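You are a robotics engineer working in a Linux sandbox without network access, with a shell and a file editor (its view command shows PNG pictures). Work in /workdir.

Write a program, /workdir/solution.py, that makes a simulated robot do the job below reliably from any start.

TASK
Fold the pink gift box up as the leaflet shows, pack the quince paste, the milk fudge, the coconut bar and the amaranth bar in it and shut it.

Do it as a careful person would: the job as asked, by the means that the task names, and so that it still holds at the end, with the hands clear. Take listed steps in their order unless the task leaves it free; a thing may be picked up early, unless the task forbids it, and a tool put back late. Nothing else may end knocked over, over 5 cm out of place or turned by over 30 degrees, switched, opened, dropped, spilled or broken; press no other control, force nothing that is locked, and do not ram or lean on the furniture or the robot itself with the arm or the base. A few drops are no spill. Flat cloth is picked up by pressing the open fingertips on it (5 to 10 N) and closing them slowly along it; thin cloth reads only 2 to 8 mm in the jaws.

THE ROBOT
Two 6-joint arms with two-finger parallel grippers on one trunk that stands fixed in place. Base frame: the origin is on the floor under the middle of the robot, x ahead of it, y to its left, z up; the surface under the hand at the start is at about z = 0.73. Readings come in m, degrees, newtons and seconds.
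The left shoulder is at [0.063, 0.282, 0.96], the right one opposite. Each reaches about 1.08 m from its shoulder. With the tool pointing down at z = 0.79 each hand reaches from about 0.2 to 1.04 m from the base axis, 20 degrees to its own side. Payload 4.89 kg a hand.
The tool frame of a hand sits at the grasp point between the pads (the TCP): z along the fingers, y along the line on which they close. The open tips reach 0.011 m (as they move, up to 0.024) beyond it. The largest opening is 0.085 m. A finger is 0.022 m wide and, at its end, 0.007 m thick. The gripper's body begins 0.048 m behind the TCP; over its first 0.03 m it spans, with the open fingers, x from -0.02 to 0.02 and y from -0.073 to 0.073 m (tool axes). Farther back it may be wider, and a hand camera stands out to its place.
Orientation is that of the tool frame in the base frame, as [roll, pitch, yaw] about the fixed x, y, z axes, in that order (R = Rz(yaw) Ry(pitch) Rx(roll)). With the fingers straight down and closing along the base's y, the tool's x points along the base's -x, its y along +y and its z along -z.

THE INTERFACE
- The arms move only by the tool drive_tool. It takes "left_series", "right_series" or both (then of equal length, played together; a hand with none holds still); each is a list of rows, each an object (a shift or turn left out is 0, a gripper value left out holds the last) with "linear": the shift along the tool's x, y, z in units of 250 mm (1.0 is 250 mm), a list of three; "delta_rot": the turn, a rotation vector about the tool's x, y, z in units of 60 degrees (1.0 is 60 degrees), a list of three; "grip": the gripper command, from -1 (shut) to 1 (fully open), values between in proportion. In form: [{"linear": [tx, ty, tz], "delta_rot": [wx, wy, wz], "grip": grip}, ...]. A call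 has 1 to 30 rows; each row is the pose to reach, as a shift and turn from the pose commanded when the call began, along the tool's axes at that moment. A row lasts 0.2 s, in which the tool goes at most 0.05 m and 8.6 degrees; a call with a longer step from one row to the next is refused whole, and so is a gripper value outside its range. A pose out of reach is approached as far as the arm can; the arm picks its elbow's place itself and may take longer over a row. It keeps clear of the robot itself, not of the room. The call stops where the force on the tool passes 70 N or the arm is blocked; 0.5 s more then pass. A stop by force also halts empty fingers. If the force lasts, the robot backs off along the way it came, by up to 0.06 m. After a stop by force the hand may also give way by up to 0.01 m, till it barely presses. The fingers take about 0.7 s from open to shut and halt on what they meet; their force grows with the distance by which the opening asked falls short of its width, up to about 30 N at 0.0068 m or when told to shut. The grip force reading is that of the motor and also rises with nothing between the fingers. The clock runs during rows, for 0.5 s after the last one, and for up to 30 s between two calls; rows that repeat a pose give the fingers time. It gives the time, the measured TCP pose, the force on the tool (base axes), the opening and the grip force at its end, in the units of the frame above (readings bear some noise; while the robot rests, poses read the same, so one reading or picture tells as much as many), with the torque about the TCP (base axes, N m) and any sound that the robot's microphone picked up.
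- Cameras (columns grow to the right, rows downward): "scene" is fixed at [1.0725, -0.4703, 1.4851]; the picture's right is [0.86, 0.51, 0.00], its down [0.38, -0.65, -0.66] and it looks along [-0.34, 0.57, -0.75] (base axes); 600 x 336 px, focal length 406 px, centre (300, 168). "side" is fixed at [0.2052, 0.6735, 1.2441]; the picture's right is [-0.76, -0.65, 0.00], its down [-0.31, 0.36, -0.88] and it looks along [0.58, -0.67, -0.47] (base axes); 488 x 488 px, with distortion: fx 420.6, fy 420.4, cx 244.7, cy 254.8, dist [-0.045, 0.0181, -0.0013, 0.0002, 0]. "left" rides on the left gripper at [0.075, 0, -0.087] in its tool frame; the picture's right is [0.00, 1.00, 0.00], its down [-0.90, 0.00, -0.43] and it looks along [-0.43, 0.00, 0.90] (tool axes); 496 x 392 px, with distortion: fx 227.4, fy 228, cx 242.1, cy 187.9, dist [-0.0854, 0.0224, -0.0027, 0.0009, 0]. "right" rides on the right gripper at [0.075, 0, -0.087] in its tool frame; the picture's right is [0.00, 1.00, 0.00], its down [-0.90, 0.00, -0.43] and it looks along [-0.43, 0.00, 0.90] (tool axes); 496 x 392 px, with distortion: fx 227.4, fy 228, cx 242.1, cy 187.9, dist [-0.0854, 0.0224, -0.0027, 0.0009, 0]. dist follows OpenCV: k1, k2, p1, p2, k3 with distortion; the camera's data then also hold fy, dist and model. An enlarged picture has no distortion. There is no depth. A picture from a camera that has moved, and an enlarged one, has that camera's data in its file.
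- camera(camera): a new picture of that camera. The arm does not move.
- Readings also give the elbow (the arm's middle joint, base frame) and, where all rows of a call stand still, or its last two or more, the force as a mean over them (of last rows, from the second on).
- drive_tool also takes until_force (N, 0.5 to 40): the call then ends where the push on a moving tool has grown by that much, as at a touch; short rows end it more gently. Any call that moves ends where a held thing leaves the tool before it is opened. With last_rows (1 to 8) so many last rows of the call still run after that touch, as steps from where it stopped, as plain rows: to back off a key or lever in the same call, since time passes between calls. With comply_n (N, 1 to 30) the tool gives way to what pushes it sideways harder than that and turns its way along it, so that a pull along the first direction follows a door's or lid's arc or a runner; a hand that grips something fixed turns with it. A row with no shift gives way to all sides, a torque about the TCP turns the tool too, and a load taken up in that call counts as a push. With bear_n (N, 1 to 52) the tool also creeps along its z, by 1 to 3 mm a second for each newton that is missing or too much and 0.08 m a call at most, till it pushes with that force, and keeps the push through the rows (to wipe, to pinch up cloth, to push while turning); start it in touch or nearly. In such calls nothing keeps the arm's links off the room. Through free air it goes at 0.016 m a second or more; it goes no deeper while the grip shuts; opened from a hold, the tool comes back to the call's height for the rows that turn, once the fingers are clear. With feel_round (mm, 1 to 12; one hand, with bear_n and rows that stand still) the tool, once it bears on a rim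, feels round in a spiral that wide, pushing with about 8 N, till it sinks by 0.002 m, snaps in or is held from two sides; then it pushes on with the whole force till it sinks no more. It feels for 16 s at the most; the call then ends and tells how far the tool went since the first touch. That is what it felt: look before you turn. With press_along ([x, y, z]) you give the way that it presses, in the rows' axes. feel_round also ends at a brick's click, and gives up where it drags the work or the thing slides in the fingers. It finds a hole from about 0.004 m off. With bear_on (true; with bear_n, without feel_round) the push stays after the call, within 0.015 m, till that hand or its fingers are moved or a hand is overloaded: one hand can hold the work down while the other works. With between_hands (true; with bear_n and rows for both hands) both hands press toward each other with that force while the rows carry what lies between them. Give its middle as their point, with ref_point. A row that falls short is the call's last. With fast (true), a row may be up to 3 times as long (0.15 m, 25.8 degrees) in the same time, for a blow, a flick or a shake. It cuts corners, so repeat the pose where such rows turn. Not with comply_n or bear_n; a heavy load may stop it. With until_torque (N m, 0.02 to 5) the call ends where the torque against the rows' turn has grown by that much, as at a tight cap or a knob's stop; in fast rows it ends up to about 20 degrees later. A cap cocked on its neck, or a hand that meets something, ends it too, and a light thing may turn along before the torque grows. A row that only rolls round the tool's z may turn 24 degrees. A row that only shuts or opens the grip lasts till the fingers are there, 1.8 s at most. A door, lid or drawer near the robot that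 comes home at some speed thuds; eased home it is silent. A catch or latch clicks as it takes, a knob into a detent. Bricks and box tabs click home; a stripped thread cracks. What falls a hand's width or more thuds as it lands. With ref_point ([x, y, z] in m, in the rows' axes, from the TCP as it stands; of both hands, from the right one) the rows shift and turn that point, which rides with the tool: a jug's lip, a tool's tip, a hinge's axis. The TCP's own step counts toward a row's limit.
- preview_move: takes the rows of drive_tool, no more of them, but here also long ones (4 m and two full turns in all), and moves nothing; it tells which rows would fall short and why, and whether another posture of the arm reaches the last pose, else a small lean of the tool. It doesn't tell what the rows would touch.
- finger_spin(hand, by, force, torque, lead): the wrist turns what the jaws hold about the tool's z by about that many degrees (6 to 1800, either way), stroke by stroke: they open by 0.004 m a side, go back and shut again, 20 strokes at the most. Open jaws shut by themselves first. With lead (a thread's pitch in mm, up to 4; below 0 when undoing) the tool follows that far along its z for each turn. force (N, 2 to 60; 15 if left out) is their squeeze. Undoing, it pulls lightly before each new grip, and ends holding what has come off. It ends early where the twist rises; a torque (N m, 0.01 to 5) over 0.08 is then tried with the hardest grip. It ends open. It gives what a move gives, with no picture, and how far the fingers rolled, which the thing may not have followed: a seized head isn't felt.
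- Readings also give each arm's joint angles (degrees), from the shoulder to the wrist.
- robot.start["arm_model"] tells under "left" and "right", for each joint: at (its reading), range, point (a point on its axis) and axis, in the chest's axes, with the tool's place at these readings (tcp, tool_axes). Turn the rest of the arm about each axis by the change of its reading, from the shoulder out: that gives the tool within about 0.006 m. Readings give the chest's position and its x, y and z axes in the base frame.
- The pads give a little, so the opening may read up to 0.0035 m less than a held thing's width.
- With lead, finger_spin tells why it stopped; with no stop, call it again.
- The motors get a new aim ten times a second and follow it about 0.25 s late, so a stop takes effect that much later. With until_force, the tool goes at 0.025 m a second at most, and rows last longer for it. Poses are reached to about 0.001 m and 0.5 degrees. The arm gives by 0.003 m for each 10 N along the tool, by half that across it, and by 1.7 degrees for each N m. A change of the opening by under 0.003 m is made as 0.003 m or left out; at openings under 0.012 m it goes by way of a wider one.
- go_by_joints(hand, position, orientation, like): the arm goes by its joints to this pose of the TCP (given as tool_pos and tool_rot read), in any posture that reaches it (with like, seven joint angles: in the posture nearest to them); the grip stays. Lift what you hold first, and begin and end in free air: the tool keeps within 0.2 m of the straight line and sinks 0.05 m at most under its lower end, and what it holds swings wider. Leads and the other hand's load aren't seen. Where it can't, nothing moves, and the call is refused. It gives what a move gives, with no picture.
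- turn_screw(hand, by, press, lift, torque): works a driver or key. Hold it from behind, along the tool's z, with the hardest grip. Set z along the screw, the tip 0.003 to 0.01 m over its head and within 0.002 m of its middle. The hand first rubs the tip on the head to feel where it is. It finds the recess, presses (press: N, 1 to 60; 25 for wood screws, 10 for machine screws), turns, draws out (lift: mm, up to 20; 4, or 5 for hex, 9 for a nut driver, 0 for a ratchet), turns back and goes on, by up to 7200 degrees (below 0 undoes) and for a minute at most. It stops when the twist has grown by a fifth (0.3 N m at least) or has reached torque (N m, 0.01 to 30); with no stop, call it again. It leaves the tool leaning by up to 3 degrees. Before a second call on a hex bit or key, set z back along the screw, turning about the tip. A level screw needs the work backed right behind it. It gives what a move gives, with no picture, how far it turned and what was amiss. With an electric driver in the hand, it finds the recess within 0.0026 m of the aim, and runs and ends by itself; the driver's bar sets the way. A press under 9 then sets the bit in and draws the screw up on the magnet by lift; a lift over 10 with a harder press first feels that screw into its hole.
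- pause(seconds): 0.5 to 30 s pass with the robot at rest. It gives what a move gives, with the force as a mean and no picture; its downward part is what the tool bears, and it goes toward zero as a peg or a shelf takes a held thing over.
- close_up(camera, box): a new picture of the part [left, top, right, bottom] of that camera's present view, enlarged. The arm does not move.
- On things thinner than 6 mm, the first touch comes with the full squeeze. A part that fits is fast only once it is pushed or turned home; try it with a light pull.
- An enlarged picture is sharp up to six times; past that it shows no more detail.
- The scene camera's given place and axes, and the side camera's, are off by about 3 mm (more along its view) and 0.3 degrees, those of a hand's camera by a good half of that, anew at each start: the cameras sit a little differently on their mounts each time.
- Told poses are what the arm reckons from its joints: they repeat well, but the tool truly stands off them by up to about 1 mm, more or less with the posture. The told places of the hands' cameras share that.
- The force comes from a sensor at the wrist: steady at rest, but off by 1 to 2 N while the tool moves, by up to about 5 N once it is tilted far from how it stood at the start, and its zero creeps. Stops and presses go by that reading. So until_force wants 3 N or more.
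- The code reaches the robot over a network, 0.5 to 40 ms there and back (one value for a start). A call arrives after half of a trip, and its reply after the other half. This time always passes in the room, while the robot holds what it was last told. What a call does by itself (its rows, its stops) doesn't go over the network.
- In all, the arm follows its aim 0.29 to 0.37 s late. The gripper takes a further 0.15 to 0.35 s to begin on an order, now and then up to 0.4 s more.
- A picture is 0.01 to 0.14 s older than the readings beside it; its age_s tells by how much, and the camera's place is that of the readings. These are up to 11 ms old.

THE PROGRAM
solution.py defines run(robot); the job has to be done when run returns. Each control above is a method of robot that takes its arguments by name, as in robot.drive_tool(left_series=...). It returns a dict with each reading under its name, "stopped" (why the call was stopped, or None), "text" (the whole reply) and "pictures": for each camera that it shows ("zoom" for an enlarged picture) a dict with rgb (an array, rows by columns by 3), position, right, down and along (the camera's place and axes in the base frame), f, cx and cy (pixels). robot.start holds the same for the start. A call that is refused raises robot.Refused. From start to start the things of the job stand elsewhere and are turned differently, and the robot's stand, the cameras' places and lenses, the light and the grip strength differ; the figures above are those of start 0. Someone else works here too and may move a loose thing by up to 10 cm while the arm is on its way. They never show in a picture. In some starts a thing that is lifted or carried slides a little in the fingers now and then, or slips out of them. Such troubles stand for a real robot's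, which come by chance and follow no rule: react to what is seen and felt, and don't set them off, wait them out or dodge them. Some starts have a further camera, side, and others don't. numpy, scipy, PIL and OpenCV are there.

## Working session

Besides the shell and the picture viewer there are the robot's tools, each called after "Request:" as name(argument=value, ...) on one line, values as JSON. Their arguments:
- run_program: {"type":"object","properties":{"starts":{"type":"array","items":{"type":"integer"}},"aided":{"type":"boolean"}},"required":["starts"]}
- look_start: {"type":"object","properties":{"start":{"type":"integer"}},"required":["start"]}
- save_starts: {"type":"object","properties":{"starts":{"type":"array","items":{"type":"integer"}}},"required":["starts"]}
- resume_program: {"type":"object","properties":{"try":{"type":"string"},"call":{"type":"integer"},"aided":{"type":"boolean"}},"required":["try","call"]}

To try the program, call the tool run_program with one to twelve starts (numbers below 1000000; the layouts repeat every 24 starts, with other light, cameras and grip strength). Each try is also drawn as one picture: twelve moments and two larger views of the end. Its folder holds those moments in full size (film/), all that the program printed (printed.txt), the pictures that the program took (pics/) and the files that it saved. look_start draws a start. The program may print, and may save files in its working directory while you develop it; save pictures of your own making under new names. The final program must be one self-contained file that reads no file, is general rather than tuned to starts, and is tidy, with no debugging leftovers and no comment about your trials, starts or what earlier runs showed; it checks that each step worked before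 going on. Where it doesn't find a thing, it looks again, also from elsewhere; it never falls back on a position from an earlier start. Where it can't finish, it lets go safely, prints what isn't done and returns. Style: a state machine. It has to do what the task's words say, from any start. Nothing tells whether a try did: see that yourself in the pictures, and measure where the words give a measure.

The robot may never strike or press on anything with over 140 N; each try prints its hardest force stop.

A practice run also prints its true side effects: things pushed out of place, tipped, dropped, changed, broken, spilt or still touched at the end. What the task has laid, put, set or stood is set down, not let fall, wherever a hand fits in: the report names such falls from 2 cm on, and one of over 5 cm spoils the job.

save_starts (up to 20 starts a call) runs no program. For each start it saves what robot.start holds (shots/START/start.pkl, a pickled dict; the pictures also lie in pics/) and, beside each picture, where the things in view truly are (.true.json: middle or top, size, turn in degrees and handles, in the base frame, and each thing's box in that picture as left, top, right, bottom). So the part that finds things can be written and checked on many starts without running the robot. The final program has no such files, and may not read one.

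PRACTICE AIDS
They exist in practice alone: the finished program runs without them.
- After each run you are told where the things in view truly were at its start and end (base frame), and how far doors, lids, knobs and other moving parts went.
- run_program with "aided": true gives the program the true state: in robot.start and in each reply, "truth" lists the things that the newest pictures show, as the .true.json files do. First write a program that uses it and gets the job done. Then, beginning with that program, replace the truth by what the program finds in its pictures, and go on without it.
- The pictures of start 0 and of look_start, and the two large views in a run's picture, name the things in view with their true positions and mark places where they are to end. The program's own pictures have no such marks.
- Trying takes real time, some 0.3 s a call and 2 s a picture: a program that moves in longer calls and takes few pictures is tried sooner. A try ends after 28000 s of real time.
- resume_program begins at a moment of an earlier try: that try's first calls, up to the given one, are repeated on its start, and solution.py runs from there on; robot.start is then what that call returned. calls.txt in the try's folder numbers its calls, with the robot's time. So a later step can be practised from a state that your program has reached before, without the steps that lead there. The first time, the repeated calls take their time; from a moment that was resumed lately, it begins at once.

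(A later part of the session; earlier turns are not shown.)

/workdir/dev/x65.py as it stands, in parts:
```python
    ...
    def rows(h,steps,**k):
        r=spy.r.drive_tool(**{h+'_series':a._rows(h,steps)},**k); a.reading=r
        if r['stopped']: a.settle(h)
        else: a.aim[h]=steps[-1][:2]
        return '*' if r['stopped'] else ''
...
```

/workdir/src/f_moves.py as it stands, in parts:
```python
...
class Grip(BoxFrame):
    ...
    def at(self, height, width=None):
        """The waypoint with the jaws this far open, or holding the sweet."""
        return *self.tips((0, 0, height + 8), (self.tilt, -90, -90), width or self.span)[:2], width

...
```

```bash
cd /workdir; cat dev/x65.py dev/x65a.py; cat dev/an.py; cat dev/b.sh; cat dev/wrap.py; cat dev/lg.sh
```

```text
def experiment(job,spy):
    a=job.arms; job.survey(); job.stand_by(); rng=np.random.default_rng(1); DATA=[]
    def rows(h,steps,**k):
        r=spy.r.drive_tool(**{h+'_series':a._rows(h,steps)},**k); a.reading=r
        if r['stopped']: a.settle(h)
        else: a.aim[h]=steps[-1][:2]
        return '*' if r['stopped'] else ''
    a.move({h:[(*a.aim[h],0)]*8 for h in HANDS}); S={h:a.squeeze(h) for h in HANDS}; print('strength',S)
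    for name,span in PLAN:
        for attempt in range(2):
            if name not in job.sweets: break
            s=job.sweets[name]; nb=job.neighbours(name)
            G=[g for g in grips_on(s,HANDS,(6,20,30),[span]) if job.reaches(g) and nb(g.fingers())>2]
            if not G: break
            g=max(G,key=lambda g:20*(g.hand==job.nearest_hand(s))-g.tilt/6); h=g.hand
            a.fly({h:[g.open_at(130)]})
            try:
                for heights in ((100,140),(40,70,100)): g=job.sight_sweet(name,g,heights)
            except Setback: print(name,'moved'); job.survey(); job.stand_by(); continue
            a.fly({h:[g.open_at(30)]}); a.fly({h:[g.open_at(0)]},stride=16)
            k={'q':0.47,'m':2.0,'a':2.5}[name[0]]*58/span; size=span
            def probe(size):
                for n in range(12):
                    w=size+0.3-0.7/k*(n+1) if name[0]=='q' else size+0.3-0.45*(n+1); rows(h,[g.at(0,w+3.5)]*2); rows(h,[(*a.aim[h],w)]*3); F=[a.squeeze(h)]
                    for _ in range(3): rows(h,[(*a.aim[h],None)]); F.append(a.squeeze(h))
                    if np.mean(F)>0.55: break
                return w+np.mean(F)/k
            zero=span-np.mean([probe(span),probe(span)]); V=VARIANTS(name,span); order=[v for n in range(ROUNDS) for v in rng.permutation(list(V))]
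            for v in order:
                gj=g.moved(g.to_base((rng.uniform(-1.2,1.2),0,0)),g.yaw+rng.uniform(-2,2))
                rows(h,[(*a.aim[h],size+8)]*2); e=V[v](a,h,gj,size,rows); w,f=a.width(h),a.squeeze(h); a.wait(0.5); w2,f2=a.width(h),a.squeeze(h)
                rows(h,[gj.at(0)]); dent=None
                if e or abs(f2-f)>1.5 or w2+f2/k<size-0.9: new=min(size,probe(size)+zero); dent=size-new
                DATA.append(dict(name=name[:3],span=span,v=str(v),e=e,w=w,f=f,w2=w2,f2=f2,size=size,dent=dent,S=S[h],tilt=g.tilt)); json.dump(DATA,open('data.json','w'))
                if dent and dent>0.35: size=new
                if size<span-8: break
            rows(h,[(*a.aim[h],span+20)]); a.move({h:[g.open_at(0)]*2}); a.fly({h:[g.open_at(130)]}); job.stand_by()
            break
def plain(depth,pre=5):
    def f(a,h,g,size,rows):
        rows(h,[g.at(0,size+pre)]*2); return rows(h,[(*a.aim[h],size-depth)]*10)
    return f
def rubbing(depth):
    def f(a,h,g,size,rows):
        rows(h,[g.at(-4,size+4)]*2); a.settle(h); a.bear(h,4)
        e=rows(h,[(*a.aim[h],size-depth)]*4); p,R=a.aim[h]
        return e or rows(h,[(p+UP*z/1000,R,None) for z in (0.5,1,1.5,2,3,5,8,8,8,8,8,8,8)])
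    return f
def lifting(depth):
    def f(a,h,g,size,rows):
        rows(h,[g.at(-4,size+5)]*2); return rows(h,[g.at(z,size-depth) for z in (-3,-2,-1,0,2,4,6,6,6,6,6,6)])
    return f
PLAN=[('milk fudge',58.),('amaranth bar',58.),('quince paste',58.),('milk fudge',34.),('amaranth bar',34.)]; ROUNDS=7
def VARIANTS(name,span):
    if name[0]=='q': return {'q3.5':plain(3.5),'q5':plain(5),'q7':plain(7),'q9':plain(9)}
    if span<40: return {'x2.4':plain(2.4),'x1.6':plain(1.6)}
    return {'A4':plain(4),'B6':plain(6),'E2.7':plain(2.7),'Cr':rubbing(4),'Dl':lifting(4),'Fs':plain(4,0.6)}
import json,glob,sys,numpy as np,collections
R=collections.defaultdict(list)
for run in sys.argv[1:]:
  for f in sorted(glob.glob(f'runs/{run}_start*/data.json')):
    D=json.load(open(f)); print(f.split('/')[1],D[0]['S'],len(D),'ev',sum(bool(d['e']) or (d['dent'] or 0)>.8 for d in D),end=' | ')
    for d in D: R[d['v']].append(d)
print()
for v,D in sorted(R.items()):
    ev=[d for d in D if d['e'] or (d['dent'] or 0)>0.8]; ok=[d['f2'] for d in D if d not in ev]
    print(v,f"n={len(D)} ev={len(ev)} F={np.percentile(ok,[5,50,95]).round(1)}",' '.join(f"{d['name'][0]}{d['dent'] or 0:.1f}{d['e']}" for d in ev))
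#!/bin/bash
# b.sh [STOP_AT] [state file] [experiment]
cd /workdir; cat src/[a-g]_*.py dev/wrap.py $3 > solution.py
[ -n "$1" ] && [ "$1" != - ] && echo "STOP_AT='$1'" >> solution.py
[ -n "$2" ] && [ "$2" != - ] && echo "RESUME='$(cat $2)'" >> solution.py
python3 -m py_compile solution.py && echo built; date


# ---------------------------------------------------------------- development only
import json, pickle, base64, zlib, traceback, time as _time
np.set_printoptions(suppress=True,linewidth=250,precision=2)
LOG=[]; REC=[]
def print(*a):
    LOG.append(' '.join(('%.2f'%x if isinstance(x,(float,np.floating)) else str(x)) for x in a).replace('np.float64','').replace('np.float32',''))
    open('log.txt','w').write('\n'.join(LOG)+'\n')
def tangles(tr):
    o=[]
    for t in tr:
        if t['name']=='pink gift box': o.insert(0,f"box {t['centre'][0]*1000:.0f},{t['centre'][1]*1000:.0f},{t['yaw']:.0f}"+(f" t{t['tilt']}" if t['tilt'] else ''))
        elif 'now' in t and t['name'].startswith('pink') and abs(t['now'])>0.9: o.append(''.join(w[0] for w in t['name'][14:].split())+'=%.0f'%t['now'])
    return ' '.join(sorted(o))
class Spy:
    def __init__(s,r,start): s.Refused=r.Refused; s.r=r; s.start=start; s.n=0; s.T={}; s.t=0; s.truth=[]; s.pic=0
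    def __getattr__(s,name):
        def call(**k):
            s.n+=1; r=getattr(s.r,name)(**k); s.t=r.get('time',s.t)
            if r.get('pictures'):
                s.truth=r.get('truth',[]); s.pic=s.n
                for t in s.truth: s.T[t['name']]=t
            extra=[l for l in r['text'].split('\n') if l.strip() and not l.startswith(('left_','right_','chest','time','stopped','stops so')) and 'joints allow' not in l] if name=='drive_tool' else []
            if r.get('stopped') or extra:
                fr=[f.name for f in traceback.extract_stack() if f.name not in('move','fly','grip','call','run','work','<module>','wrapper') and f.filename==traceback.extract_stack()[-1].filename]
                print(f'   ! {s.n}','/'.join(fr[-2:]),(r.get('stopped') or '').replace('; the commanded pose is now the measured one','').replace('stopped in ',''),*extra,*([f"{h[0]}:z{r[h+'_tool_pos'][2]:.3f} w{r[h+'_gripper_width']*1000:.1f} F{r[h+'_grip_force']}" for h in HANDS if h+'_series' in k] if r.get('stopped') else []))
            return r
        return call
def pose_of(b): return None if b is None else ([float(v) for v in b.origin],float(b.yaw),int(b.side))
def dump(job):
    d={}
    for k,v in job.__dict__.items():
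        if k in('arms','eyes','grid') or callable(v): continue
        if k=='load': v=None
        if isinstance(v,BoxFrame): v=('BF',pose_of(v))
        elif isinstance(v,Table): v=('TB',{a:b for a,b in v.__dict__.items() if a!='grid'})
        elif k=='sweets': v=('SW',{n:(w.origin,w.yaw,w.score,w.tint) for n,w in v.items()})
        elif isinstance(v,State): v=('ST',v.name)
        elif k=='packed': v=('SW',{n:(w.origin,w.yaw,w.score,w.tint) for n,w in v.items()})
        elif k=='holds': v=('HO',{h:(f.__name__,pose_of(b)) for h,(f,b) in v.items()})
        elif k=='visits': v=('VI',{a.name:b for a,b in v.items()})
        d[k]=v
    d['_mounts']=job.eyes.mounts; d['_aim']=job.arms.aim
    return d
def restore(job,d):
    for h in HANDS: job.eyes.mounts[h][:]=d['_mounts'][h]
    job.arms.aim=d['_aim']
    for k,v in d.items():
        if k[0]=='_': continue
        if isinstance(v,tuple) and v and isinstance(v[0],str):
            if v[0]=='BF': v=BoxFrame(*v[1])
            elif v[0]=='TB': t=Table.__new__(Table); t.__dict__.update(v[1]); t.grid=job.grid; v=t
            elif v[0]=='SW': v={n:Sweet(*w) for n,w in v[1].items()}
            elif v[0]=='HO': v={h:(globals()[f],BoxFrame(*b)) for h,(f,b) in v[1].items()}
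            elif v[0]=='VI': v=Counter({State[a]:b for a,b in v[1].items()})
        setattr(job,k,v)
def run(robot):
    start=dict(robot.start); R=globals().get('RESUME'); state=State.SURVEY
    if R: R=pickle.loads(zlib.decompress(base64.b64decode(R))); start['arm_model']=R['_model']
    spy=Spy(robot,start); spy.n=R['_n'] if R else 0
    job=Job(spy)
    if R: restore(job,R); state=State[R['_state']]
    glance=job.eyes.glance
    def logged_look(points,*hands):
        views=[]
        for h in hands:
            views+=glance(points,h)
            REC.append(dict(n=spy.n,hand=h,by=['/'.join(f.name for f in traceback.extract_stack()[-6:-1]),''],truth=spy.truth,box=pose_of(job.box),angles=dict(job.angles),mount=job.eyes.mounts[h].tolist(),
              sweets={n:pose_of(w) for n,w in job.sweets.items()},packed={n:pose_of(w) for n,w in job.packed.items()},arms={g:[np.array(v).tolist() for v in job.arms.pose(g)]+[job.arms.width(g)] for g in HANDS},position=views[-1].position.tolist()))
        json.dump(REC,open('looks.json','w'),default=float)
        return views
    job.eyes.glance=logged_look
    pick=job.pick_up
    def logged_pick(name,grip):
        g=None
        try: g=pick(name,grip); return g
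        finally:
            t=spy.T.get(name); print(f'   pick {spy.n}',name[:3],grip.hand[0],int(grip.span),grip.tilt,f'w={job.arms.width(grip.hand):.1f} F={job.arms.squeeze(grip.hand)}',t and (t['centre'],t['yaw']),g and t and g.from_base(t['centre'])[:2].round())
    job.pick_up=logged_pick
    hold=job.hold
    def logged_hold(box,take,release):
        new=box.holder not in job.holds
        hold(box,take,release)
        if new and 'pinch' in take.__name__: print(f'   {take.__name__} w={job.arms.width(box.holder):.1f} F={job.arms.squeeze(box.holder)}')
    job.hold=logged_hold
    STOP=globals().get('STOP_AT')
    for st in State:
        if st.name.lower() not in vars(Job): continue
        def wrapper(st=st,f=getattr(job,st.name.lower())):
            if st.name==STOP: raise KeyboardInterrupt
            d=dump(job); d.update(_n=spy.n,_state=st.name,_model=start['arm_model']); open(f'state_{spy.n}.b64','wb').write(base64.b64encode(zlib.compress(pickle.dumps(d))))
            n0,A0,P0=spy.n,dict(job.angles),set(job.packed); r=None
            try: r=f(); return r
            finally:
                t=spy.T.get('pink gift box'); e=t and job.box.from_base(t['centre'])
                ch={k:v for k,v in job.angles.items() if A0.get(k)!=v}
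                def ta(k):
                    t=[t for t in spy.truth if t['name'][14:].replace('lid wing','wing').replace('tuck flap','flap')==k]; return '%.0f'%t[0]['now'] if t else '?'
                o=[f'#{n0} {st.name} {spy.t:.0f}s {job.box.origin[0]*1000:.0f},{job.box.origin[1]*1000:.0f},{job.box.yaw:.1f}',(f"e({e[0]:.0f},{e[1]:.0f},{wrapped(t['yaw']-job.box.yaw):.0f})" if t else '')]
                o+=[''.join(w[0] for w in k.split())+f'={v:.0f}/{ta(k)}' for k,v in ch.items()]
                if st is State.SURVEY and job.site and n0<3: o+=['site',(job.site.origin[:2]*1000).round(),job.site.side,' '.join(f"{n[:3]}{w.score:.2f}"+(f"e{np.linalg.norm(w.origin[:2]-spy.T[n]['centre'][:2])*1000:.0f}" if n in spy.T else '') for n,w in job.sweets.items())]
                for n in set(job.packed)-P0: w=job.packed[n]; o+=[n[:3],job.box.from_base(w.origin)[:2].round(),round(wrapped(w.yaw-job.box.yaw,180)),n in spy.T and (job.box.from_base(spy.T[n]['centre']).round(),spy.T[n]['tilt'])]
                print(*o)
        setattr(job,st.name.lower(),wrapper)
    try: experiment(job,spy) if 'experiment' in globals() else job.work(state)
    except KeyboardInterrupt: print('stopped on purpose')
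    except Exception: print(traceback.format_exc()[-600:])
    print(f'[{spy.t:.0f}s #{spy.n}] end')
#!/bin/bash
# lg.sh RUN : only the unusual lines of each log
for d in /workdir/runs/$1_start*; do echo "== ${d##*_}: $(grep -c PARK $d/log.txt) parks, $(grep -c '^#.* DRAG' $d/log.txt) drags, $(tail -1 $d/log.txt)"; 
python3 - $d/log.txt <<'P'
import sys,re
for l in open(sys.argv[1]):
    l=l.rstrip()
    if l.startswith('[') or re.search(r'heard: click, click$',l) or ('wrap_side_wall' in l and 'left the tool' in l): continue
    if l.startswith('   pinch'):
        if not 1.5<float(re.search(r'w=([-\d.]+)',l)[1])<2.5: print(l)
        continue
    if l.startswith('   pick'):
        m=re.search(r'F=([-\d.]+)',l); e=re.findall(r'\[ ?([-\d.]+) +([-\d.]+)\]$',l)
        if 'None' in l or not e or max(abs(float(x)) for x in e[0])>4 or not 2.5<float(m[1])<(14 if ' coc ' in l else 7.5): print(l[:150])
        continue
    if l.startswith('#'):
        m=re.search(r'e\((-?\d+),(-?\d+),(-?\d+)\)',l); odd=m and max(abs(int(x)) for x in m.groups())>3
        for a,b in re.findall(r'=(-?\d+)/(-?\d+)',l): odd=odd or abs(int(a)-int(b))>13
        m=re.search(r' (qui|mil|coc|ama) \[ ?([-\d.]+) +([-\d.]+)\] (-?\d+)',l)
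        if m: odd=odd or abs(abs(float(m[2]))-35)>4 or min(abs(float(m[3])-24.5),abs(float(m[3])+16.5))>4 or abs(int(m[4]))>6
        if odd or 'RECOVER' in l or 'GIVE' in l: print(l[:170])
        continue
    print(l[:190])
P
done
```

```bash
cd /workdir; grep -h "^   pick" runs/048_start*/log.txt runs/049_start*/log.txt runs/052_start*/log.txt | awk '{print $3,$5,$6}' | sort | uniq -c; for d in runs/048_start* runs/052_start*; do echo $d $(grep "^   pick" $d/log.txt | awk '{printf "%s%s ",$3,$5}'); done; cat dev/x64.py; python3 dev/an.py 065
```

```text
      2 ama 34 18
      2 ama 34 6
     12 ama 58 18
     15 ama 58 30
     25 ama 58 6
      5 coc 34 6
     15 coc 58 18
     25 coc 58 6
      1 mil 34 18
      4 mil 34 6
     15 mil 58 18
     24 mil 58 20
      1 mil 58 30
      9 mil 58 6
      2 qui 34 18
      3 qui 34 6
     21 qui 58 20
      6 qui 58 6
runs/048_start0 mil58 ama58 qui58 mil58 coc58 ama58
runs/048_start1 coc34 mil58 ama34 qui58 mil58 coc58 ama58
runs/048_start12 coc58 coc34 mil58 qui34 qui58 mil58 coc58 ama58
runs/048_start17 qui34 mil58 qui58 mil58 coc58 ama58
runs/048_start2 coc34 mil34 ama58 qui58 mil58
runs/048_start3 mil34 qui58 mil58 coc58 ama58
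runs/048_start4 mil58 ama34 qui58 mil58 coc58 ama58
runs/048_start5 qui58 ama58 qui58 mil58 coc58 ama58
runs/052_start10 coc58 qui34 qui58 mil58 coc58 ama58
runs/052_start14 qui58 mil58 ama58 qui58 mil58 coc58 ama58
runs/052_start15 coc58 ama58 ama58 ama58 ama58 ama58 ama58 ama58 ama58 ama58 ama58 ama58 ama58 ama58 qui58 mil58 mil58 mil58
runs/052_start16 qui34 mil58 mil34
runs/052_start18 mil34 ama34 qui58 mil58 mil58 mil58 coc58 ama58
runs/052_start19 coc34 mil58 qui58 mil58 coc58 ama58
runs/052_start7 coc58 qui58 mil58 ama58 qui58 mil58 coc58 ama58
runs/052_start8 qui58 mil58 ama58 qui58 mil58 coc58 coc58 ama58
def experiment(job,spy):
    a=job.arms; job.survey(); job.stand_by(); rng=np.random.default_rng(1); META=[]
    def rows(h,steps,**k):
        r=spy.r.drive_tool(**{h+'_series':a._rows(h,steps)},**k); a.reading=r
        if r['stopped']: a.settle(h)
        else: a.aim[h]=steps[-1][:2]
        return '*' if r['stopped'] else ''
    def shot(g,name,kind):
        h=g.hand; r=spy.close_up(camera=h,box=[130,110,360,330]); t=[t for t in r['truth'] if t['name']==name]
        META.append(dict(pic=r['pictures']['zoom'],pose=a.pose(h),grip=(g.origin,g.yaw,h,g.span,g.tilt),name=name,kind=kind,truth=t,mount=job.eyes.mounts[h].copy()))
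        pickle.dump(META,open('meta.pkl','wb')); return t and t[0]
    for name in ('milk fudge','amaranth bar','quince paste','coconut bar'):
      for span in (58.,34.):
        for attempt in range(2):
            s=job.sweets[name]; nb=job.neighbours(name)
            G=[g for g in grips_on(s,HANDS,(6,20,30),[span]) if job.reaches(g) and nb(g.fingers())>2]
            if not G: break
            want=rng.choice([6,20,30])
            g=max(G,key=lambda g:20*(g.hand==job.nearest_hand(s))-abs(g.tilt-want)/6); h=g.hand
            a.fly({h:[g.open_at(130)]})
            try:
                for heights in ((100,140),(40,70,100)): g=job.sight_sweet(name,g,heights)
            except Setback: print(name,'moved'); job.survey(); job.stand_by(); continue
            a.fly({h:[g.open_at(30)]}); a.fly({h:[g.at(30,span)]*3}); shot(g,name,'left'); a.fly({h:[g.open_at(30)]*3}); a.fly({h:[g.open_at(0)]},stride=16)
            D={'q':(2.6*span/58,1.8*span/58),'m':(0.9,0.55),'a':(0.9,0.55),'c':(2.5,2.5)}[name[0]]; o=[]
            for n in range(1 if name[0]=='c' else 8 if span>40 else 4):
                gj=g.moved(g.to_base((rng.uniform(-1.2,1.2),0,0)),g.yaw+rng.uniform(-2,2)); w=span-D[n%4==3]
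                e0=rows(h,[gj.at(0,w+3.5)]*2)
                e=rows(h,[(*a.aim[h],w)]*4); t=f'{e0}{a.squeeze(h):.1f}{e}>'
                e2=rows(h,[gj.at(30),gj.at(70),gj.moved(g.to_base((0,-40,0)),g.yaw+6).at(60),gj.at(70),gj.at(30),gj.at(30),gj.at(30)]); f=a.squeeze(h)
                tr=shot(gj,name,'held'); dz=tr and round(tr['centre'][2]*1000-738.5-30); t+=f'{f:.1f}{e2}'+(f'z{dz}' if not tr or abs(dz)>1 else '')+(f"t{tr['tilt']}" if tr and tr['tilt']>2 else '')
                if tr and dz<-20: rows(h,[gj.open_at(30)]*3)
                e3=rows(h,[gj.at(15),gj.at(6),gj.at(0.5),gj.at(0.5)]); f3=a.squeeze(h)
                e4=rows(h,[gj.open_at(0.5)]*3)
                o.append(('(s)' if n%4==3 else '')+t+(f'/{f3}{e3}' if e3 or f3-f>1.5 else '')+(f'!{e4}' if e4 else ''))
                if tr and dz<-20:
                    try: g=job.sight_sweet(name,g,(40,70,100)); a.fly({h:[g.open_at(30)]}); a.fly({h:[g.open_at(0)]},stride=16)
                    except Setback: break
            print(name[:3],int(span),g.tilt,*o)
            a.fly({h:[g.open_at(130)]}); job.stand_by()
            break
065_start1 31.0 50 ev 12 | 065_start13 33.1 140 ev 10 | 065_start15 33.0 73 ev 11 | 065_start20 21.0 90 ev 20 | 065_start4 22.6 92 ev 8 | 065_start9 20.4 140 ev 25 | 
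A4 n=52 ev=1 F=[4.3 5.8 8.1] m1.4*
B6 n=53 ev=0 F=[ 7.8  9.5 13.9] 
Cr n=54 ev=6 F=[3.9 5.8 8. ] m4.1 m1.3* m4.9* m5.0* m4.6 m4.5*
Dl n=53 ev=8 F=[3.8 5.2 7.1] m1.0 a4.3* m4.9* m0.0* m4.2* a0.9* a0.9* m1.4*
E2.7 n=55 ev=10 F=[2.7 3.5 5. ] m3.6* a3.5* a2.2* m1.3 a1.4* m4.2* m1.6* m1.3* m0.5* a0.8*
Fs n=52 ev=1 F=[4.2 5.5 7.8] a2.6*
q3.5 n=38 ev=2 F=[1.1 1.6 2.4] q1.1* q0.2*
q5 n=38 ev=7 F=[1.4 2.3 3.2] q0.2* q0.9 q1.4 q0.0* q0.3* q0.0* q0.0*
q7 n=38 ev=7 F=[2.5 3.3 4.4] q2.2* q2.3* q3.2* q2.3* q2.7* q1.1* q0.1*
q9 n=37 ev=5 F=[3.8 4.6 5.6] q4.3* q4.4* q5.2* q1.6* q1.4*
x1.6 n=58 ev=24 F=[1.1 2.3 6.2] a2.3* a0.7* a0.6* a0.0* a1.7* a0.0* m0.9 m3.7* m4.8* m3.1* a1.8* a0.0* a0.3* a2.2* a0.2* a0.1* m1.1* m0.2* m1.0* m0.0* m0.1* m0.0* a1.5* a1.1*
x2.4 n=57 ev=15 F=[2.4 4.2 6.9] a0.5* a0.5* m0.3* a3.2* a1.0* a0.3* m4.8* m3.2* a1.3* a0.9* a0.8* a1.9* a1.0* m2.5 m1.1*
```

```bash
cd /workdir; cat > dev/x66a.py <<'E'
def plain(depth,pre=5):
    def f(a,h,g,size,rows):
        rows(h,[g.at(0,size+pre)]*2); return rows(h,[(*a.aim[h],size-depth)]*10)
    return f
PLAN=[('milk fudge',34.),('amaranth bar',34.),('quince paste',34.)]; ROUNDS=8
def VARIANTS(name,span):
    if name[0]=='q': return {'qx2':plain(2),'qx2.8':plain(2.8),'qx3.6':plain(3.6)}
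    return {'x3.6':plain(3.6),'x4.4':plain(4.4),'x5.2':plain(5.2)}
E
sed -i 's/^            rows(h,\[(\*a.aim\[h\],span+20)\]); a.move/            print(name,"size",size,"probe",probe(size)+zero); rows(h,[(*a.aim[h],span+20)]); a.move/' dev/x65.py; cat dev/x65.py dev/x66a.py > dev/x.py; dev/b.sh - - dev/x.py
```

```text
built
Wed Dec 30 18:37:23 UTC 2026
```

Request:
run_program(starts=[1,13,15,4,9,20], aided=true)

```text
start 1: the program ran to its end; ended at 524 s after 353 calls; force stops 0; side effects: none; picture: runs/066_start1/film.png
truly, at the start (base frame, m): pink gift box middle [0.737, 0.099, 0.731], turned -124.0 degrees; quince paste middle [0.712, 0.44, 0.739], turned 75.0 degrees; pink gift box inside top [0.74, 0.097, 0.732], turned -124.0 degrees; milk fudge middle [0.975, -0.126, 0.739], turned -92.0 degrees; coconut bar middle [0.758, -0.179, 0.739], turned -55.0 degrees; amaranth bar middle [0.991, 0.227, 0.739], turned 178.0 degrees; pink gift box right inner wall middle [0.642, -0.04, 0.731], turned to 0.0 degrees (shut 90.0, open 0.0); pink gift box right wall top middle [0.658, -0.017, 0.731], turned to 0.0 degrees (shut 90.0, open 0.0); pink gift box right outer wall middle [0.674, 0.006, 0.731], turned to -0.0 degrees (shut 90.0, open 0.0); pink gift box left front ear middle [0.732, 0.231, 0.731], turned to -0.0 degrees (shut 90.0, open 0.0); pink gift box front wall middle [0.671, 0.143, 0.731], turned to 0.0 degrees (shut 90.0, open 0.0); pink gift box right front ear middle [0.612, 0.054, 0.731], turned to -0.0 degrees (shut 90.0, open 0.0); pink gift box right back ear middle [0.741, -0.033, 0.731], turned to 0.0 degrees (shut 90.0, open 0.0); pink gift box left outer wall middle [0.8, 0.191, 0.731], turned to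 -0.0 degrees (shut 90.0, open 0.0); pink gift box right lid wing middle [0.814, -0.071, 0.731], turned to 0.0 degrees (shut 90.0, open 0.0); brass wing nut middle [0.84, 0.497, 0.83], turned -90.0 degrees
truly, at the end (base frame, m): pink gift box middle [0.737, 0.099, 0.731], turned -124.0 degrees; quince paste middle [0.712, 0.438, 0.739], turned 75.0 degrees; pink gift box inside top [0.74, 0.097, 0.732], turned -124.0 degrees; milk fudge middle [0.975, -0.126, 0.739], turned -92.0 degrees; coconut bar middle [0.758, -0.179, 0.739], turned -55.0 degrees; amaranth bar middle [0.991, 0.225, 0.739], turned 180.0 degrees; pink gift box left front ear middle [0.732, 0.231, 0.731], turned to -0.0 degrees (shut 90.0, open 0.0); pink gift box right inner wall middle [0.642, -0.04, 0.731], turned to 0.0 degrees (shut 90.0, open 0.0); brass wing nut middle [0.84, 0.497, 0.83], turned -90.0 degrees; pink gift box right wall top middle [0.658, -0.017, 0.731], turned to 0.0 degrees (shut 90.0, open 0.0); pink gift box right back ear middle [0.741, -0.033, 0.731], turned to 0.0 degrees (shut 90.0, open 0.0); pink gift box right outer wall middle [0.674, 0.006, 0.731], turned to -0.0 degrees (shut 90.0, open 0.0); pink gift box right lid wing middle [0.814, -0.071, 0.731], turned to 0.0 degrees (shut 90.0, open 0.0); pink gift box front wall middle [0.671, 0.143, 0.731], turned to 0.0 degrees (shut 90.0, open 0.0); mill bridge middle [0.84, 0.561, 0.819], turned -90.0 degrees; pink gift box left inner wall middle [0.831, 0.238, 0.731], turned to 0.0 degrees (shut 90.0, open 0.0)
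truly, parts that move: pink gift box right inner wall turns from 90 (shut) to 0 (open) degrees: 0 at the start, 0 to 0 on the way, 0 at the end; pink gift box right wall top turns from 90 (shut) to 0 (open) degrees: 0 at the start, 0 to 0 on the way, 0 at the end; pink gift box right outer wall turns from 90 (shut) to 0 (open) degrees: -0 at the start, -0 to -0 on the way, -0 at the end; pink gift box left front ear turns from 90 (shut) to 0 (open) degrees: -0 at the start, -0 to -0 on the way, -0 at the end; pink gift box front wall turns from 90 (shut) to 0 (open) degrees: 0 at the start, 0 to 0 on the way, 0 at the end; pink gift box right front ear turns from 90 (shut) to 0 (open) degrees: -0 at the start, -0 to -0 on the way, -0 at the end; pink gift box right back ear turns from 90 (shut) to 0 (open) degrees: 0 at the start, 0 to 0 on the way, 0 at the end; pink gift box left outer wall turns from 90 (shut) to 0 (open) degrees: -0 at the start, -0 to -0 on the way, -0 at the end

start 13: the program ran to its end; ended at 872 s after 661 calls; force stops 0; side effects: none; picture: runs/066_start13/film.png
truly, at the start (base frame, m): pink gift box middle [0.726, -0.032, 0.731], turned -68.0 degrees; quince paste middle [0.704, 0.214, 0.739], turned 148.0 degrees; pink gift box inside top [0.73, -0.03, 0.732], turned -68.0 degrees; milk fudge middle [0.743, -0.29, 0.739], turned 158.0 degrees; coconut bar middle [0.645, -0.258, 0.739], turned 111.0 degrees; amaranth bar middle [0.705, 0.318, 0.739], turned 65.0 degrees; brass wing nut middle [0.79, 0.397, 0.83], turned -90.0 degrees; mill bridge middle [0.79, 0.461, 0.819], turned -90.0 degrees; brass wing nut middle [0.79, 0.525, 0.83], turned -90.0 degrees; pink gift box right front ear middle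 [0.694, -0.16, 0.731], turned to -0.0 degrees (shut 90.0, open 0.0); new grinding disc middle [0.87, 0.321, 0.742], turned -90.0 degrees; pink gift box left inner wall middle [0.663, 0.124, 0.731], turned to 0.0 degrees (shut 90.0, open 0.0); pink gift box right inner wall middle [0.79, -0.187, 0.731], turned to 0.0 degrees (shut 90.0, open 0.0); pink gift box right wall top middle [0.779, -0.162, 0.731], turned to 0.0 degrees (shut 90.0, open 0.0); pink gift box right outer wall middle [0.769, -0.135, 0.731], turned to -0.0 degrees (shut 90.0, open 0.0); pink gift box left wall top middle [0.673, 0.098, 0.731], turned to 0.0 degrees (shut 90.0, open 0.0)
truly, at the end (base frame, m): pink gift box middle [0.726, -0.032, 0.731], turned -68.0 degrees; quince paste middle [0.702, 0.214, 0.739], turned 150.0 degrees; pink gift box inside top [0.73, -0.03, 0.732], turned -68.0 degrees; milk fudge middle [0.743, -0.29, 0.739], turned 159.0 degrees; coconut bar middle [0.645, -0.258, 0.739], turned 111.0 degrees; amaranth bar middle [0.707, 0.32, 0.739], turned 63.0 degrees; pink gift box left inner wall middle [0.663, 0.124, 0.731], turned to 0.0 degrees (shut 90.0, open 0.0); brass wing nut middle [0.79, 0.397, 0.83], turned -90.0 degrees; pink gift box right front ear middle [0.694, -0.16, 0.731], turned to -0.0 degrees (shut 90.0, open 0.0); pink gift box left wall top middle [0.673, 0.098, 0.731], turned to 0.0 degrees (shut 90.0, open 0.0); pink gift box left outer wall middle [0.684, 0.072, 0.731], turned to -0.0 degrees (shut 90.0, open 0.0); mill bridge middle [0.79, 0.461, 0.819], turned -90.0 degrees; pink gift box right inner wall middle [0.79, -0.187, 0.731], turned to 0.0 degrees (shut 90.0, open 0.0); pink gift box left front ear middle [0.614, 0.038, 0.731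], turned to -0.0 degrees (shut 90.0, open 0.0); pink gift box right wall top middle [0.779, -0.162, 0.731], turned to 0.0 degrees (shut 90.0, open 0.0); pink gift box left back ear middle [0.758, 0.097, 0.731], turned to 0.0 degrees (shut 90.0, open 0.0)
truly, parts that move: pink gift box right front ear turns from 90 (shut) to 0 (open) degrees: -0 at the start, -0 to -0 on the way, -0 at the end; pink gift box left inner wall turns from 90 (shut) to 0 (open) degrees: 0 at the start, 0 to 0 on the way, 0 at the end; pink gift box right inner wall turns from 90 (shut) to 0 (open) degrees: 0 at the start, 0 to 0 on the way, 0 at the end; pink gift box right wall top turns from 90 (shut) to 0 (open) degrees: 0 at the start, 0 to 0 on the way, 0 at the end; pink gift box right outer wall turns from 90 (shut) to 0 (open) degrees: -0 at the start, -0 to -0 on the way, -0 at the end; pink gift box left wall top turns from 90 (shut) to 0 (open) degrees: 0 at the start, 0 to 0 on the way, 0 at the end; pink gift box left back ear turns from 90 (shut) to 0 (open) degrees: 0 at the start, 0 to 0 on the way, 0 at the end; pink gift box left lid wing turns from 90 (shut) to 0 (open) degrees: 0 at the start, 0 to 0 on the way, 0 at the end

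start 15: the program ran to its end; ended at 486 s after 388 calls; force stops 0; side effects: sweet fudge broken; picture: runs/066_start15/film.png
truly, at the start (base frame, m): pink gift box middle [0.798, -0.119, 0.731], turned -105.0 degrees; quince paste middle [0.783, 0.16, 0.739], turned 129.0 degrees; pink gift box inside top [0.802, -0.121, 0.732], turned -105.0 degrees; milk fudge middle [0.823, -0.366, 0.739], turned 136.0 degrees; coconut bar middle [0.961, -0.307, 0.74], turned -51.0 degrees; amaranth bar middle [0.955, 0.03, 0.739], turned 84.0 degrees; pink gift box right inner wall middle [0.753, -0.282, 0.731], turned to 0.0 degrees (shut 90.0, open 0.0); pink gift box right wall top middle [0.761, -0.255, 0.731], turned to 0.0 degrees (shut 90.0, open 0.0); pink gift box right outer wall middle [0.768, -0.227, 0.731], turned to 0.0 degrees (shut 90.0, open 0.0); pink gift box right front ear middle [0.695, -0.202, 0.731], turned to -0.0 degrees (shut 90.0, open 0.0); pink gift box right back ear middle [0.845, -0.243, 0.731], turned to 0.0 degrees (shut 90.0, open 0.0); brass wing nut middle [0.84, 0.297, 0.83], turned -90.0 degrees; mill bridge middle [0.84, 0.361, 0.819], turned -90.0 degrees; pink gift box right lid wing middle [0.926, -0.255, 0.731], turned to -0.0 degrees (shut 90.0, open 0.0); pink gift box front wall middle [0.722, -0.099, 0.731], turned to -0.0 degrees (shut 90.0, open 0.0); brass wing nut middle [0.84, 0.425, 0.83], turned -90.0 degrees
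truly, at the end (base frame, m): pink gift box middle [0.798, -0.119, 0.731], turned -105.0 degrees; quince paste middle [0.784, 0.156, 0.739], turned 129.0 degrees; pink gift box inside top [0.802, -0.121, 0.732], turned -105.0 degrees; milk fudge middle [0.824, -0.365, 0.739], turned 135.0 degrees; coconut bar middle [0.961, -0.307, 0.74], turned -51.0 degrees; amaranth bar middle [0.955, 0.03, 0.739], turned 84.0 degrees; pink gift box right inner wall middle [0.753, -0.282, 0.731], turned to 0.0 degrees (shut 90.0, open 0.0); brass wing nut middle [0.84, 0.297, 0.83], turned -90.0 degrees; pink gift box right wall top middle [0.761, -0.255, 0.731], turned to 0.0 degrees (shut 90.0, open 0.0); pink gift box right front ear middle [0.695, -0.202, 0.731], turned to -0.0 degrees (shut 90.0, open 0.0); pink gift box right outer wall middle [0.768, -0.227, 0.731], turned to 0.0 degrees (shut 90.0, open 0.0); mill bridge middle [0.84, 0.361, 0.819], turned -90.0 degrees; pink gift box left front ear middle [0.751, 0.004, 0.731], turned to -0.0 degrees (shut 90.0, open 0.0); pink gift box right back ear middle [0.845, -0.243, 0.731], turned to 0.0 degrees (shut 90.0, open 0.0); brass wing nut middle [0.84, 0.425, 0.83], turned -90.0 degrees; pink gift box left inner wall middle [0.842, 0.043, 0.731], turned to 0.0 degrees (shut 90.0, open 0.0)
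truly, parts that move: pink gift box right inner wall turns from 90 (shut) to 0 (open) degrees: 0 at the start, 0 to 0 on the way, 0 at the end; pink gift box right wall top turns from 90 (shut) to 0 (open) degrees: 0 at the start, 0 to 0 on the way, 0 at the end; pink gift box right outer wall turns from 90 (shut) to 0 (open) degrees: 0 at the start, 0 to 0 on the way, 0 at the end; pink gift box right front ear turns from 90 (shut) to 0 (open) degrees: -0 at the start, -0 to -0 on the way, -0 at the end; pink gift box right back ear turns from 90 (shut) to 0 (open) degrees: 0 at the start, 0 to 0 on the way, 0 at the end; pink gift box right lid wing turns from 90 (shut) to 0 (open) degrees: -0 at the start, -0 to -0 on the way, -0 at the end; pink gift box front wall turns from 90 (shut) to 0 (open) degrees: -0 at the start, -0 to -0 on the way, -0 at the end; pink gift box left front ear turns from 90 (shut) to 0 (open) degrees: -0 at the start, -0 to -0 on the way, -0 at the end

start 4: the program ran to its end; ended at 472 s after 338 calls; force stops 0; side effects: none; picture: runs/066_start4/film.png
truly, at the start (base frame, m): pink gift box middle [0.788, 0.139, 0.731], turned -97.0 degrees; quince paste middle [0.665, 0.399, 0.739], turned -25.0 degrees; pink gift box inside top [0.792, 0.139, 0.732], turned -97.0 degrees; milk fudge middle [0.954, -0.118, 0.739], turned -83.0 degrees; coconut bar middle [0.779, -0.192, 0.739], turned 164.0 degrees; amaranth bar middle [0.951, 0.309, 0.739], turned 177.0 degrees; brass wing nut middle [0.84, 0.497, 0.83], turned -90.0 degrees; pink gift box left front ear middle [0.724, 0.255, 0.731], turned to -0.0 degrees (shut 90.0, open 0.0); mill bridge middle [0.84, 0.561, 0.819], turned -90.0 degrees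; pink gift box left inner wall middle [0.809, 0.306, 0.731], turned to 0.0 degrees (shut 90.0, open 0.0); pink gift box left wall top middle [0.805, 0.279, 0.731], turned to 0.0 degrees (shut 90.0, open 0.0); pink gift box right inner wall middle [0.767, -0.027, 0.731], turned to 0.0 degrees (shut 90.0, open 0.0); brass wing nut middle [0.84, 0.625, 0.83], turned -90.0 degrees; pink gift box left outer wall middle [0.802, 0.251, 0.731], turned to -0.0 degrees (shut 90.0, open 0.0); pink gift box right wall top middle [0.77, 0.0, 0.731], turned to 0.0 degrees (shut 90.0, open 0.0); pink gift box front wall middle [0.709, 0.149, 0.731], turned to 0.0 degrees (shut 90.0, open 0.0)
truly, at the end (base frame, m): pink gift box middle [0.788, 0.139, 0.731], turned -97.0 degrees; quince paste middle [0.666, 0.398, 0.739], turned -24.0 degrees; pink gift box inside top [0.792, 0.139, 0.732], turned -97.0 degrees; milk fudge middle [0.954, -0.118, 0.739], turned -83.0 degrees; coconut bar middle [0.779, -0.192, 0.739], turned 164.0 degrees; amaranth bar middle [0.948, 0.309, 0.739], turned 177.0 degrees; pink gift box left front ear middle [0.724, 0.255, 0.731], turned to -0.0 degrees (shut 90.0, open 0.0); brass wing nut middle [0.84, 0.497, 0.83], turned -90.0 degrees; pink gift box left inner wall middle [0.809, 0.306, 0.731], turned to 0.0 degrees (shut 90.0, open 0.0); pink gift box left wall top middle [0.805, 0.279, 0.731], turned to 0.0 degrees (shut 90.0, open 0.0); pink gift box left outer wall middle [0.802, 0.251, 0.731], turned to -0.0 degrees (shut 90.0, open 0.0); pink gift box right inner wall middle [0.767, -0.027, 0.731], turned to 0.0 degrees (shut 90.0, open 0.0); mill bridge middle [0.84, 0.561, 0.819], turned -90.0 degrees; pink gift box front wall middle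 [0.709, 0.149, 0.731], turned to 0.0 degrees (shut 90.0, open 0.0); pink gift box right wall top middle [0.77, 0.0, 0.731], turned to 0.0 degrees (shut 90.0, open 0.0); pink gift box right front ear middle [0.697, 0.043, 0.731], turned to -0.0 degrees (shut 90.0, open 0.0)
truly, parts that move: pink gift box left front ear turns from 90 (shut) to 0 (open) degrees: -0 at the start, -0 to -0 on the way, -0 at the end; pink gift box left inner wall turns from 90 (shut) to 0 (open) degrees: 0 at the start, 0 to 0 on the way, 0 at the end; pink gift box left wall top turns from 90 (shut) to 0 (open) degrees: 0 at the start, 0 to 0 on the way, 0 at the end; pink gift box right inner wall turns from 90 (shut) to 0 (open) degrees: 0 at the start, 0 to 0 on the way, 0 at the end; pink gift box left outer wall turns from 90 (shut) to 0 (open) degrees: -0 at the start, -0 to -0 on the way, -0 at the end; pink gift box right wall top turns from 90 (shut) to 0 (open) degrees: 0 at the start, 0 to 0 on the way, 0 at the end; pink gift box front wall turns from 90 (shut) to 0 (open) degrees: 0 at the start, 0 to 0 on the way, 0 at the end; pink gift box right outer wall turns from 90 (shut) to 0 (open) degrees: -0 at the start, -0 to -0 on the way, -0 at the end

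start 9: the program ran to its end; ended at 818 s after 631 calls; force stops 0; side effects: sweet quince broken; picture: runs/066_start9/film.png
truly, at the start (base frame, m): pink gift box middle [0.826, -0.011, 0.731], turned 96.0 degrees; quince paste middle [0.624, 0.314, 0.739], turned 10.0 degrees; pink gift box inside top [0.822, -0.012, 0.732], turned 96.0 degrees; milk fudge middle [0.802, -0.267, 0.739], turned 130.0 degrees; coconut bar middle [0.626, -0.275, 0.739], turned -68.0 degrees; amaranth bar middle [0.679, 0.181, 0.739], turned -30.0 degrees; brass wing nut middle [0.74, 0.397, 0.83], turned -90.0 degrees; pink gift box left lid wing middle [0.678, -0.125, 0.731], turned to 0.0 degrees (shut 90.0, open 0.0); pink gift box tuck flap middle [0.595, -0.037, 0.731], turned to -0.0 degrees (shut 90.0, open 0.0); mill bridge middle [0.74, 0.461, 0.819], turned -90.0 degrees; pink gift box lid middle [0.669, -0.029, 0.731], turned to -0.0 degrees (shut 90.0, open 0.0); brass wing nut middle [0.74, 0.525, 0.83], turned -90.0 degrees; pink gift box left back ear middle [0.76, -0.126, 0.731], turned to 0.0 degrees (shut 90.0, open 0.0); new grinding disc middle [0.82, 0.321, 0.742], turned -90.0 degrees; pink gift box back wall middle [0.747, -0.02, 0.731], turned to -0.0 degrees (shut 90.0, open 0.0); pink gift box right lid wing middle [0.657, 0.067, 0.731], turned to 0.0 degrees (shut 90.0, open 0.0)
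truly, at the end (base frame, m): pink gift box middle [0.826, -0.011, 0.731], turned 96.0 degrees; quince paste middle [0.625, 0.313, 0.739], turned 12.0 degrees; pink gift box inside top [0.822, -0.012, 0.732], turned 96.0 degrees; milk fudge middle [0.802, -0.265, 0.739], turned 129.0 degrees; coconut bar middle [0.626, -0.275, 0.739], turned -68.0 degrees; amaranth bar middle [0.68, 0.18, 0.739], turned -30.0 degrees; brass wing nut middle [0.74, 0.397, 0.83], turned -90.0 degrees; mill bridge middle [0.74, 0.461, 0.819], turned -90.0 degrees; pink gift box left lid wing middle [0.678, -0.125, 0.731], turned to 0.0 degrees (shut 90.0, open 0.0); pink gift box right lid wing middle [0.657, 0.067, 0.731], turned to 0.0 degrees (shut 90.0, open 0.0); pink gift box tuck flap middle [0.595, -0.037, 0.731], turned to -0.0 degrees (shut 90.0, open 0.0); brass wing nut middle [0.74, 0.525, 0.83], turned -90.0 degrees; pink gift box left back ear middle [0.76, -0.126, 0.731], turned to 0.0 degrees (shut 90.0, open 0.0); new grinding disc middle [0.82, 0.321, 0.742], turned -90.0 degrees; pink gift box right back ear middle [0.737, 0.086, 0.731], turned to 0.0 degrees (shut 90.0, open 0.0); pink gift box lid middle [0.669, -0.029, 0.731], turned to -0.0 degrees (shut 90.0, open 0.0)
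truly, parts that move: pink gift box left lid wing turns from 90 (shut) to 0 (open) degrees: 0 at the start, 0 to 0 on the way, 0 at the end; pink gift box tuck flap turns from 90 (shut) to 0 (open) degrees: -0 at the start, -0 to -0 on the way, -0 at the end; pink gift box lid turns from 90 (shut) to 0 (open) degrees: -0 at the start, -0 to -0 on the way, -0 at the end; pink gift box left back ear turns from 90 (shut) to 0 (open) degrees: 0 at the start, 0 to 0 on the way, 0 at the end; pink gift box back wall turns from 90 (shut) to 0 (open) degrees: -0 at the start, -0 to -0 on the way, -0 at the end; pink gift box right lid wing turns from 90 (shut) to 0 (open) degrees: 0 at the start, 0 to 0 on the way, 0 at the end; pink gift box right back ear turns from 90 (shut) to 0 (open) degrees: 0 at the start, 0 to 0 on the way, 0 at the end; pink gift box right outer wall turns from 90 (shut) to 0 (open) degrees: -0 at the start, -0 to -0 on the way, -0 at the end

start 20: the program ran to its end; ended at 896 s after 691 calls; force stops 0; side effects: sweet fudge broken; picture: runs/066_start20/film.png
truly, at the start (base frame, m): pink gift box middle [0.687, -0.026, 0.731], turned -67.0 degrees; quince paste middle [0.69, 0.252, 0.739], turned -162.0 degrees; pink gift box inside top [0.691, -0.024, 0.732], turned -67.0 degrees; milk fudge middle [0.715, -0.289, 0.739], turned 136.0 degrees; coconut bar middle [0.803, -0.253, 0.739], turned 172.0 degrees; amaranth bar middle [0.84, 0.209, 0.739], turned -30.0 degrees; brass wing nut middle [0.79, 0.397, 0.83], turned -90.0 degrees; pink gift box left inner wall middle [0.621, 0.129, 0.731], turned to 0.0 degrees (shut 90.0, open 0.0); pink gift box left wall top middle [0.632, 0.103, 0.731], turned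 to 0.0 degrees (shut 90.0, open 0.0); mill bridge middle [0.79, 0.461, 0.819], turned -90.0 degrees; pink gift box right front ear middle [0.657, -0.155, 0.731], turned to -0.0 degrees (shut 90.0, open 0.0); pink gift box left back ear middle [0.717, 0.103, 0.731], turned to 0.0 degrees (shut 90.0, open 0.0); pink gift box left outer wall middle [0.643, 0.077, 0.731], turned to -0.0 degrees (shut 90.0, open 0.0); pink gift box left lid wing middle [0.796, 0.126, 0.731], turned to 0.0 degrees (shut 90.0, open 0.0); pink gift box right inner wall middle [0.753, -0.181, 0.731], turned to 0.0 degrees (shut 90.0, open 0.0); pink gift box right wall top middle [0.742, -0.155, 0.731], turned to 0.0 degrees (shut 90.0, open 0.0)
truly, at the end (base frame, m): pink gift box middle [0.687, -0.026, 0.731], turned -67.0 degrees; quince paste middle [0.688, 0.249, 0.739], turned -162.0 degrees; pink gift box inside top [0.691, -0.024, 0.732], turned -67.0 degrees; milk fudge middle [0.715, -0.288, 0.739], turned 138.0 degrees; coconut bar middle [0.803, -0.253, 0.739], turned 172.0 degrees; amaranth bar middle [0.841, 0.209, 0.739], turned -30.0 degrees; pink gift box left inner wall middle [0.621, 0.129, 0.731], turned to 0.0 degrees (shut 90.0, open 0.0); pink gift box right front ear middle [0.657, -0.155, 0.731], turned to -0.0 degrees (shut 90.0, open 0.0); brass wing nut middle [0.79, 0.397, 0.83], turned -90.0 degrees; pink gift box left wall top middle [0.632, 0.103, 0.731], turned to 0.0 degrees (shut 90.0, open 0.0); pink gift box right inner wall middle [0.753, -0.181, 0.731], turned to 0.0 degrees (shut 90.0, open 0.0); pink gift box left outer wall middle [0.643, 0.077, 0.731], turned to -0.0 degrees (shut 90.0, open 0.0); pink gift box right wall top middle [0.742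, -0.155, 0.731], turned to 0.0 degrees (shut 90.0, open 0.0); pink gift box left back ear middle [0.717, 0.103, 0.731], turned to 0.0 degrees (shut 90.0, open 0.0); pink gift box right outer wall middle [0.731, -0.129, 0.731], turned to -0.0 degrees (shut 90.0, open 0.0); mill bridge middle [0.79, 0.461, 0.819], turned -90.0 degrees
truly, parts that move: pink gift box left inner wall turns from 90 (shut) to 0 (open) degrees: 0 at the start, 0 to 0 on the way, 0 at the end; pink gift box left wall top turns from 90 (shut) to 0 (open) degrees: 0 at the start, 0 to 0 on the way, 0 at the end; pink gift box right front ear turns from 90 (shut) to 0 (open) degrees: -0 at the start, -0 to -0 on the way, -0 at the end; pink gift box left back ear turns from 90 (shut) to 0 (open) degrees: 0 at the start, 0 to 0 on the way, 0 at the end; pink gift box left outer wall turns from 90 (shut) to 0 (open) degrees: -0 at the start, -0 to -0 on the way, -0 at the end; pink gift box left lid wing turns from 90 (shut) to 0 (open) degrees: 0 at the start, 0 to 0 on the way, 0 at the end; pink gift box right inner wall turns from 90 (shut) to 0 (open) degrees: 0 at the start, 0 to 0 on the way, 0 at the end; pink gift box right wall top turns from 90 (shut) to 0 (open) degrees: 0 at the start, 0 to 0 on the way, 0 at the end
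```

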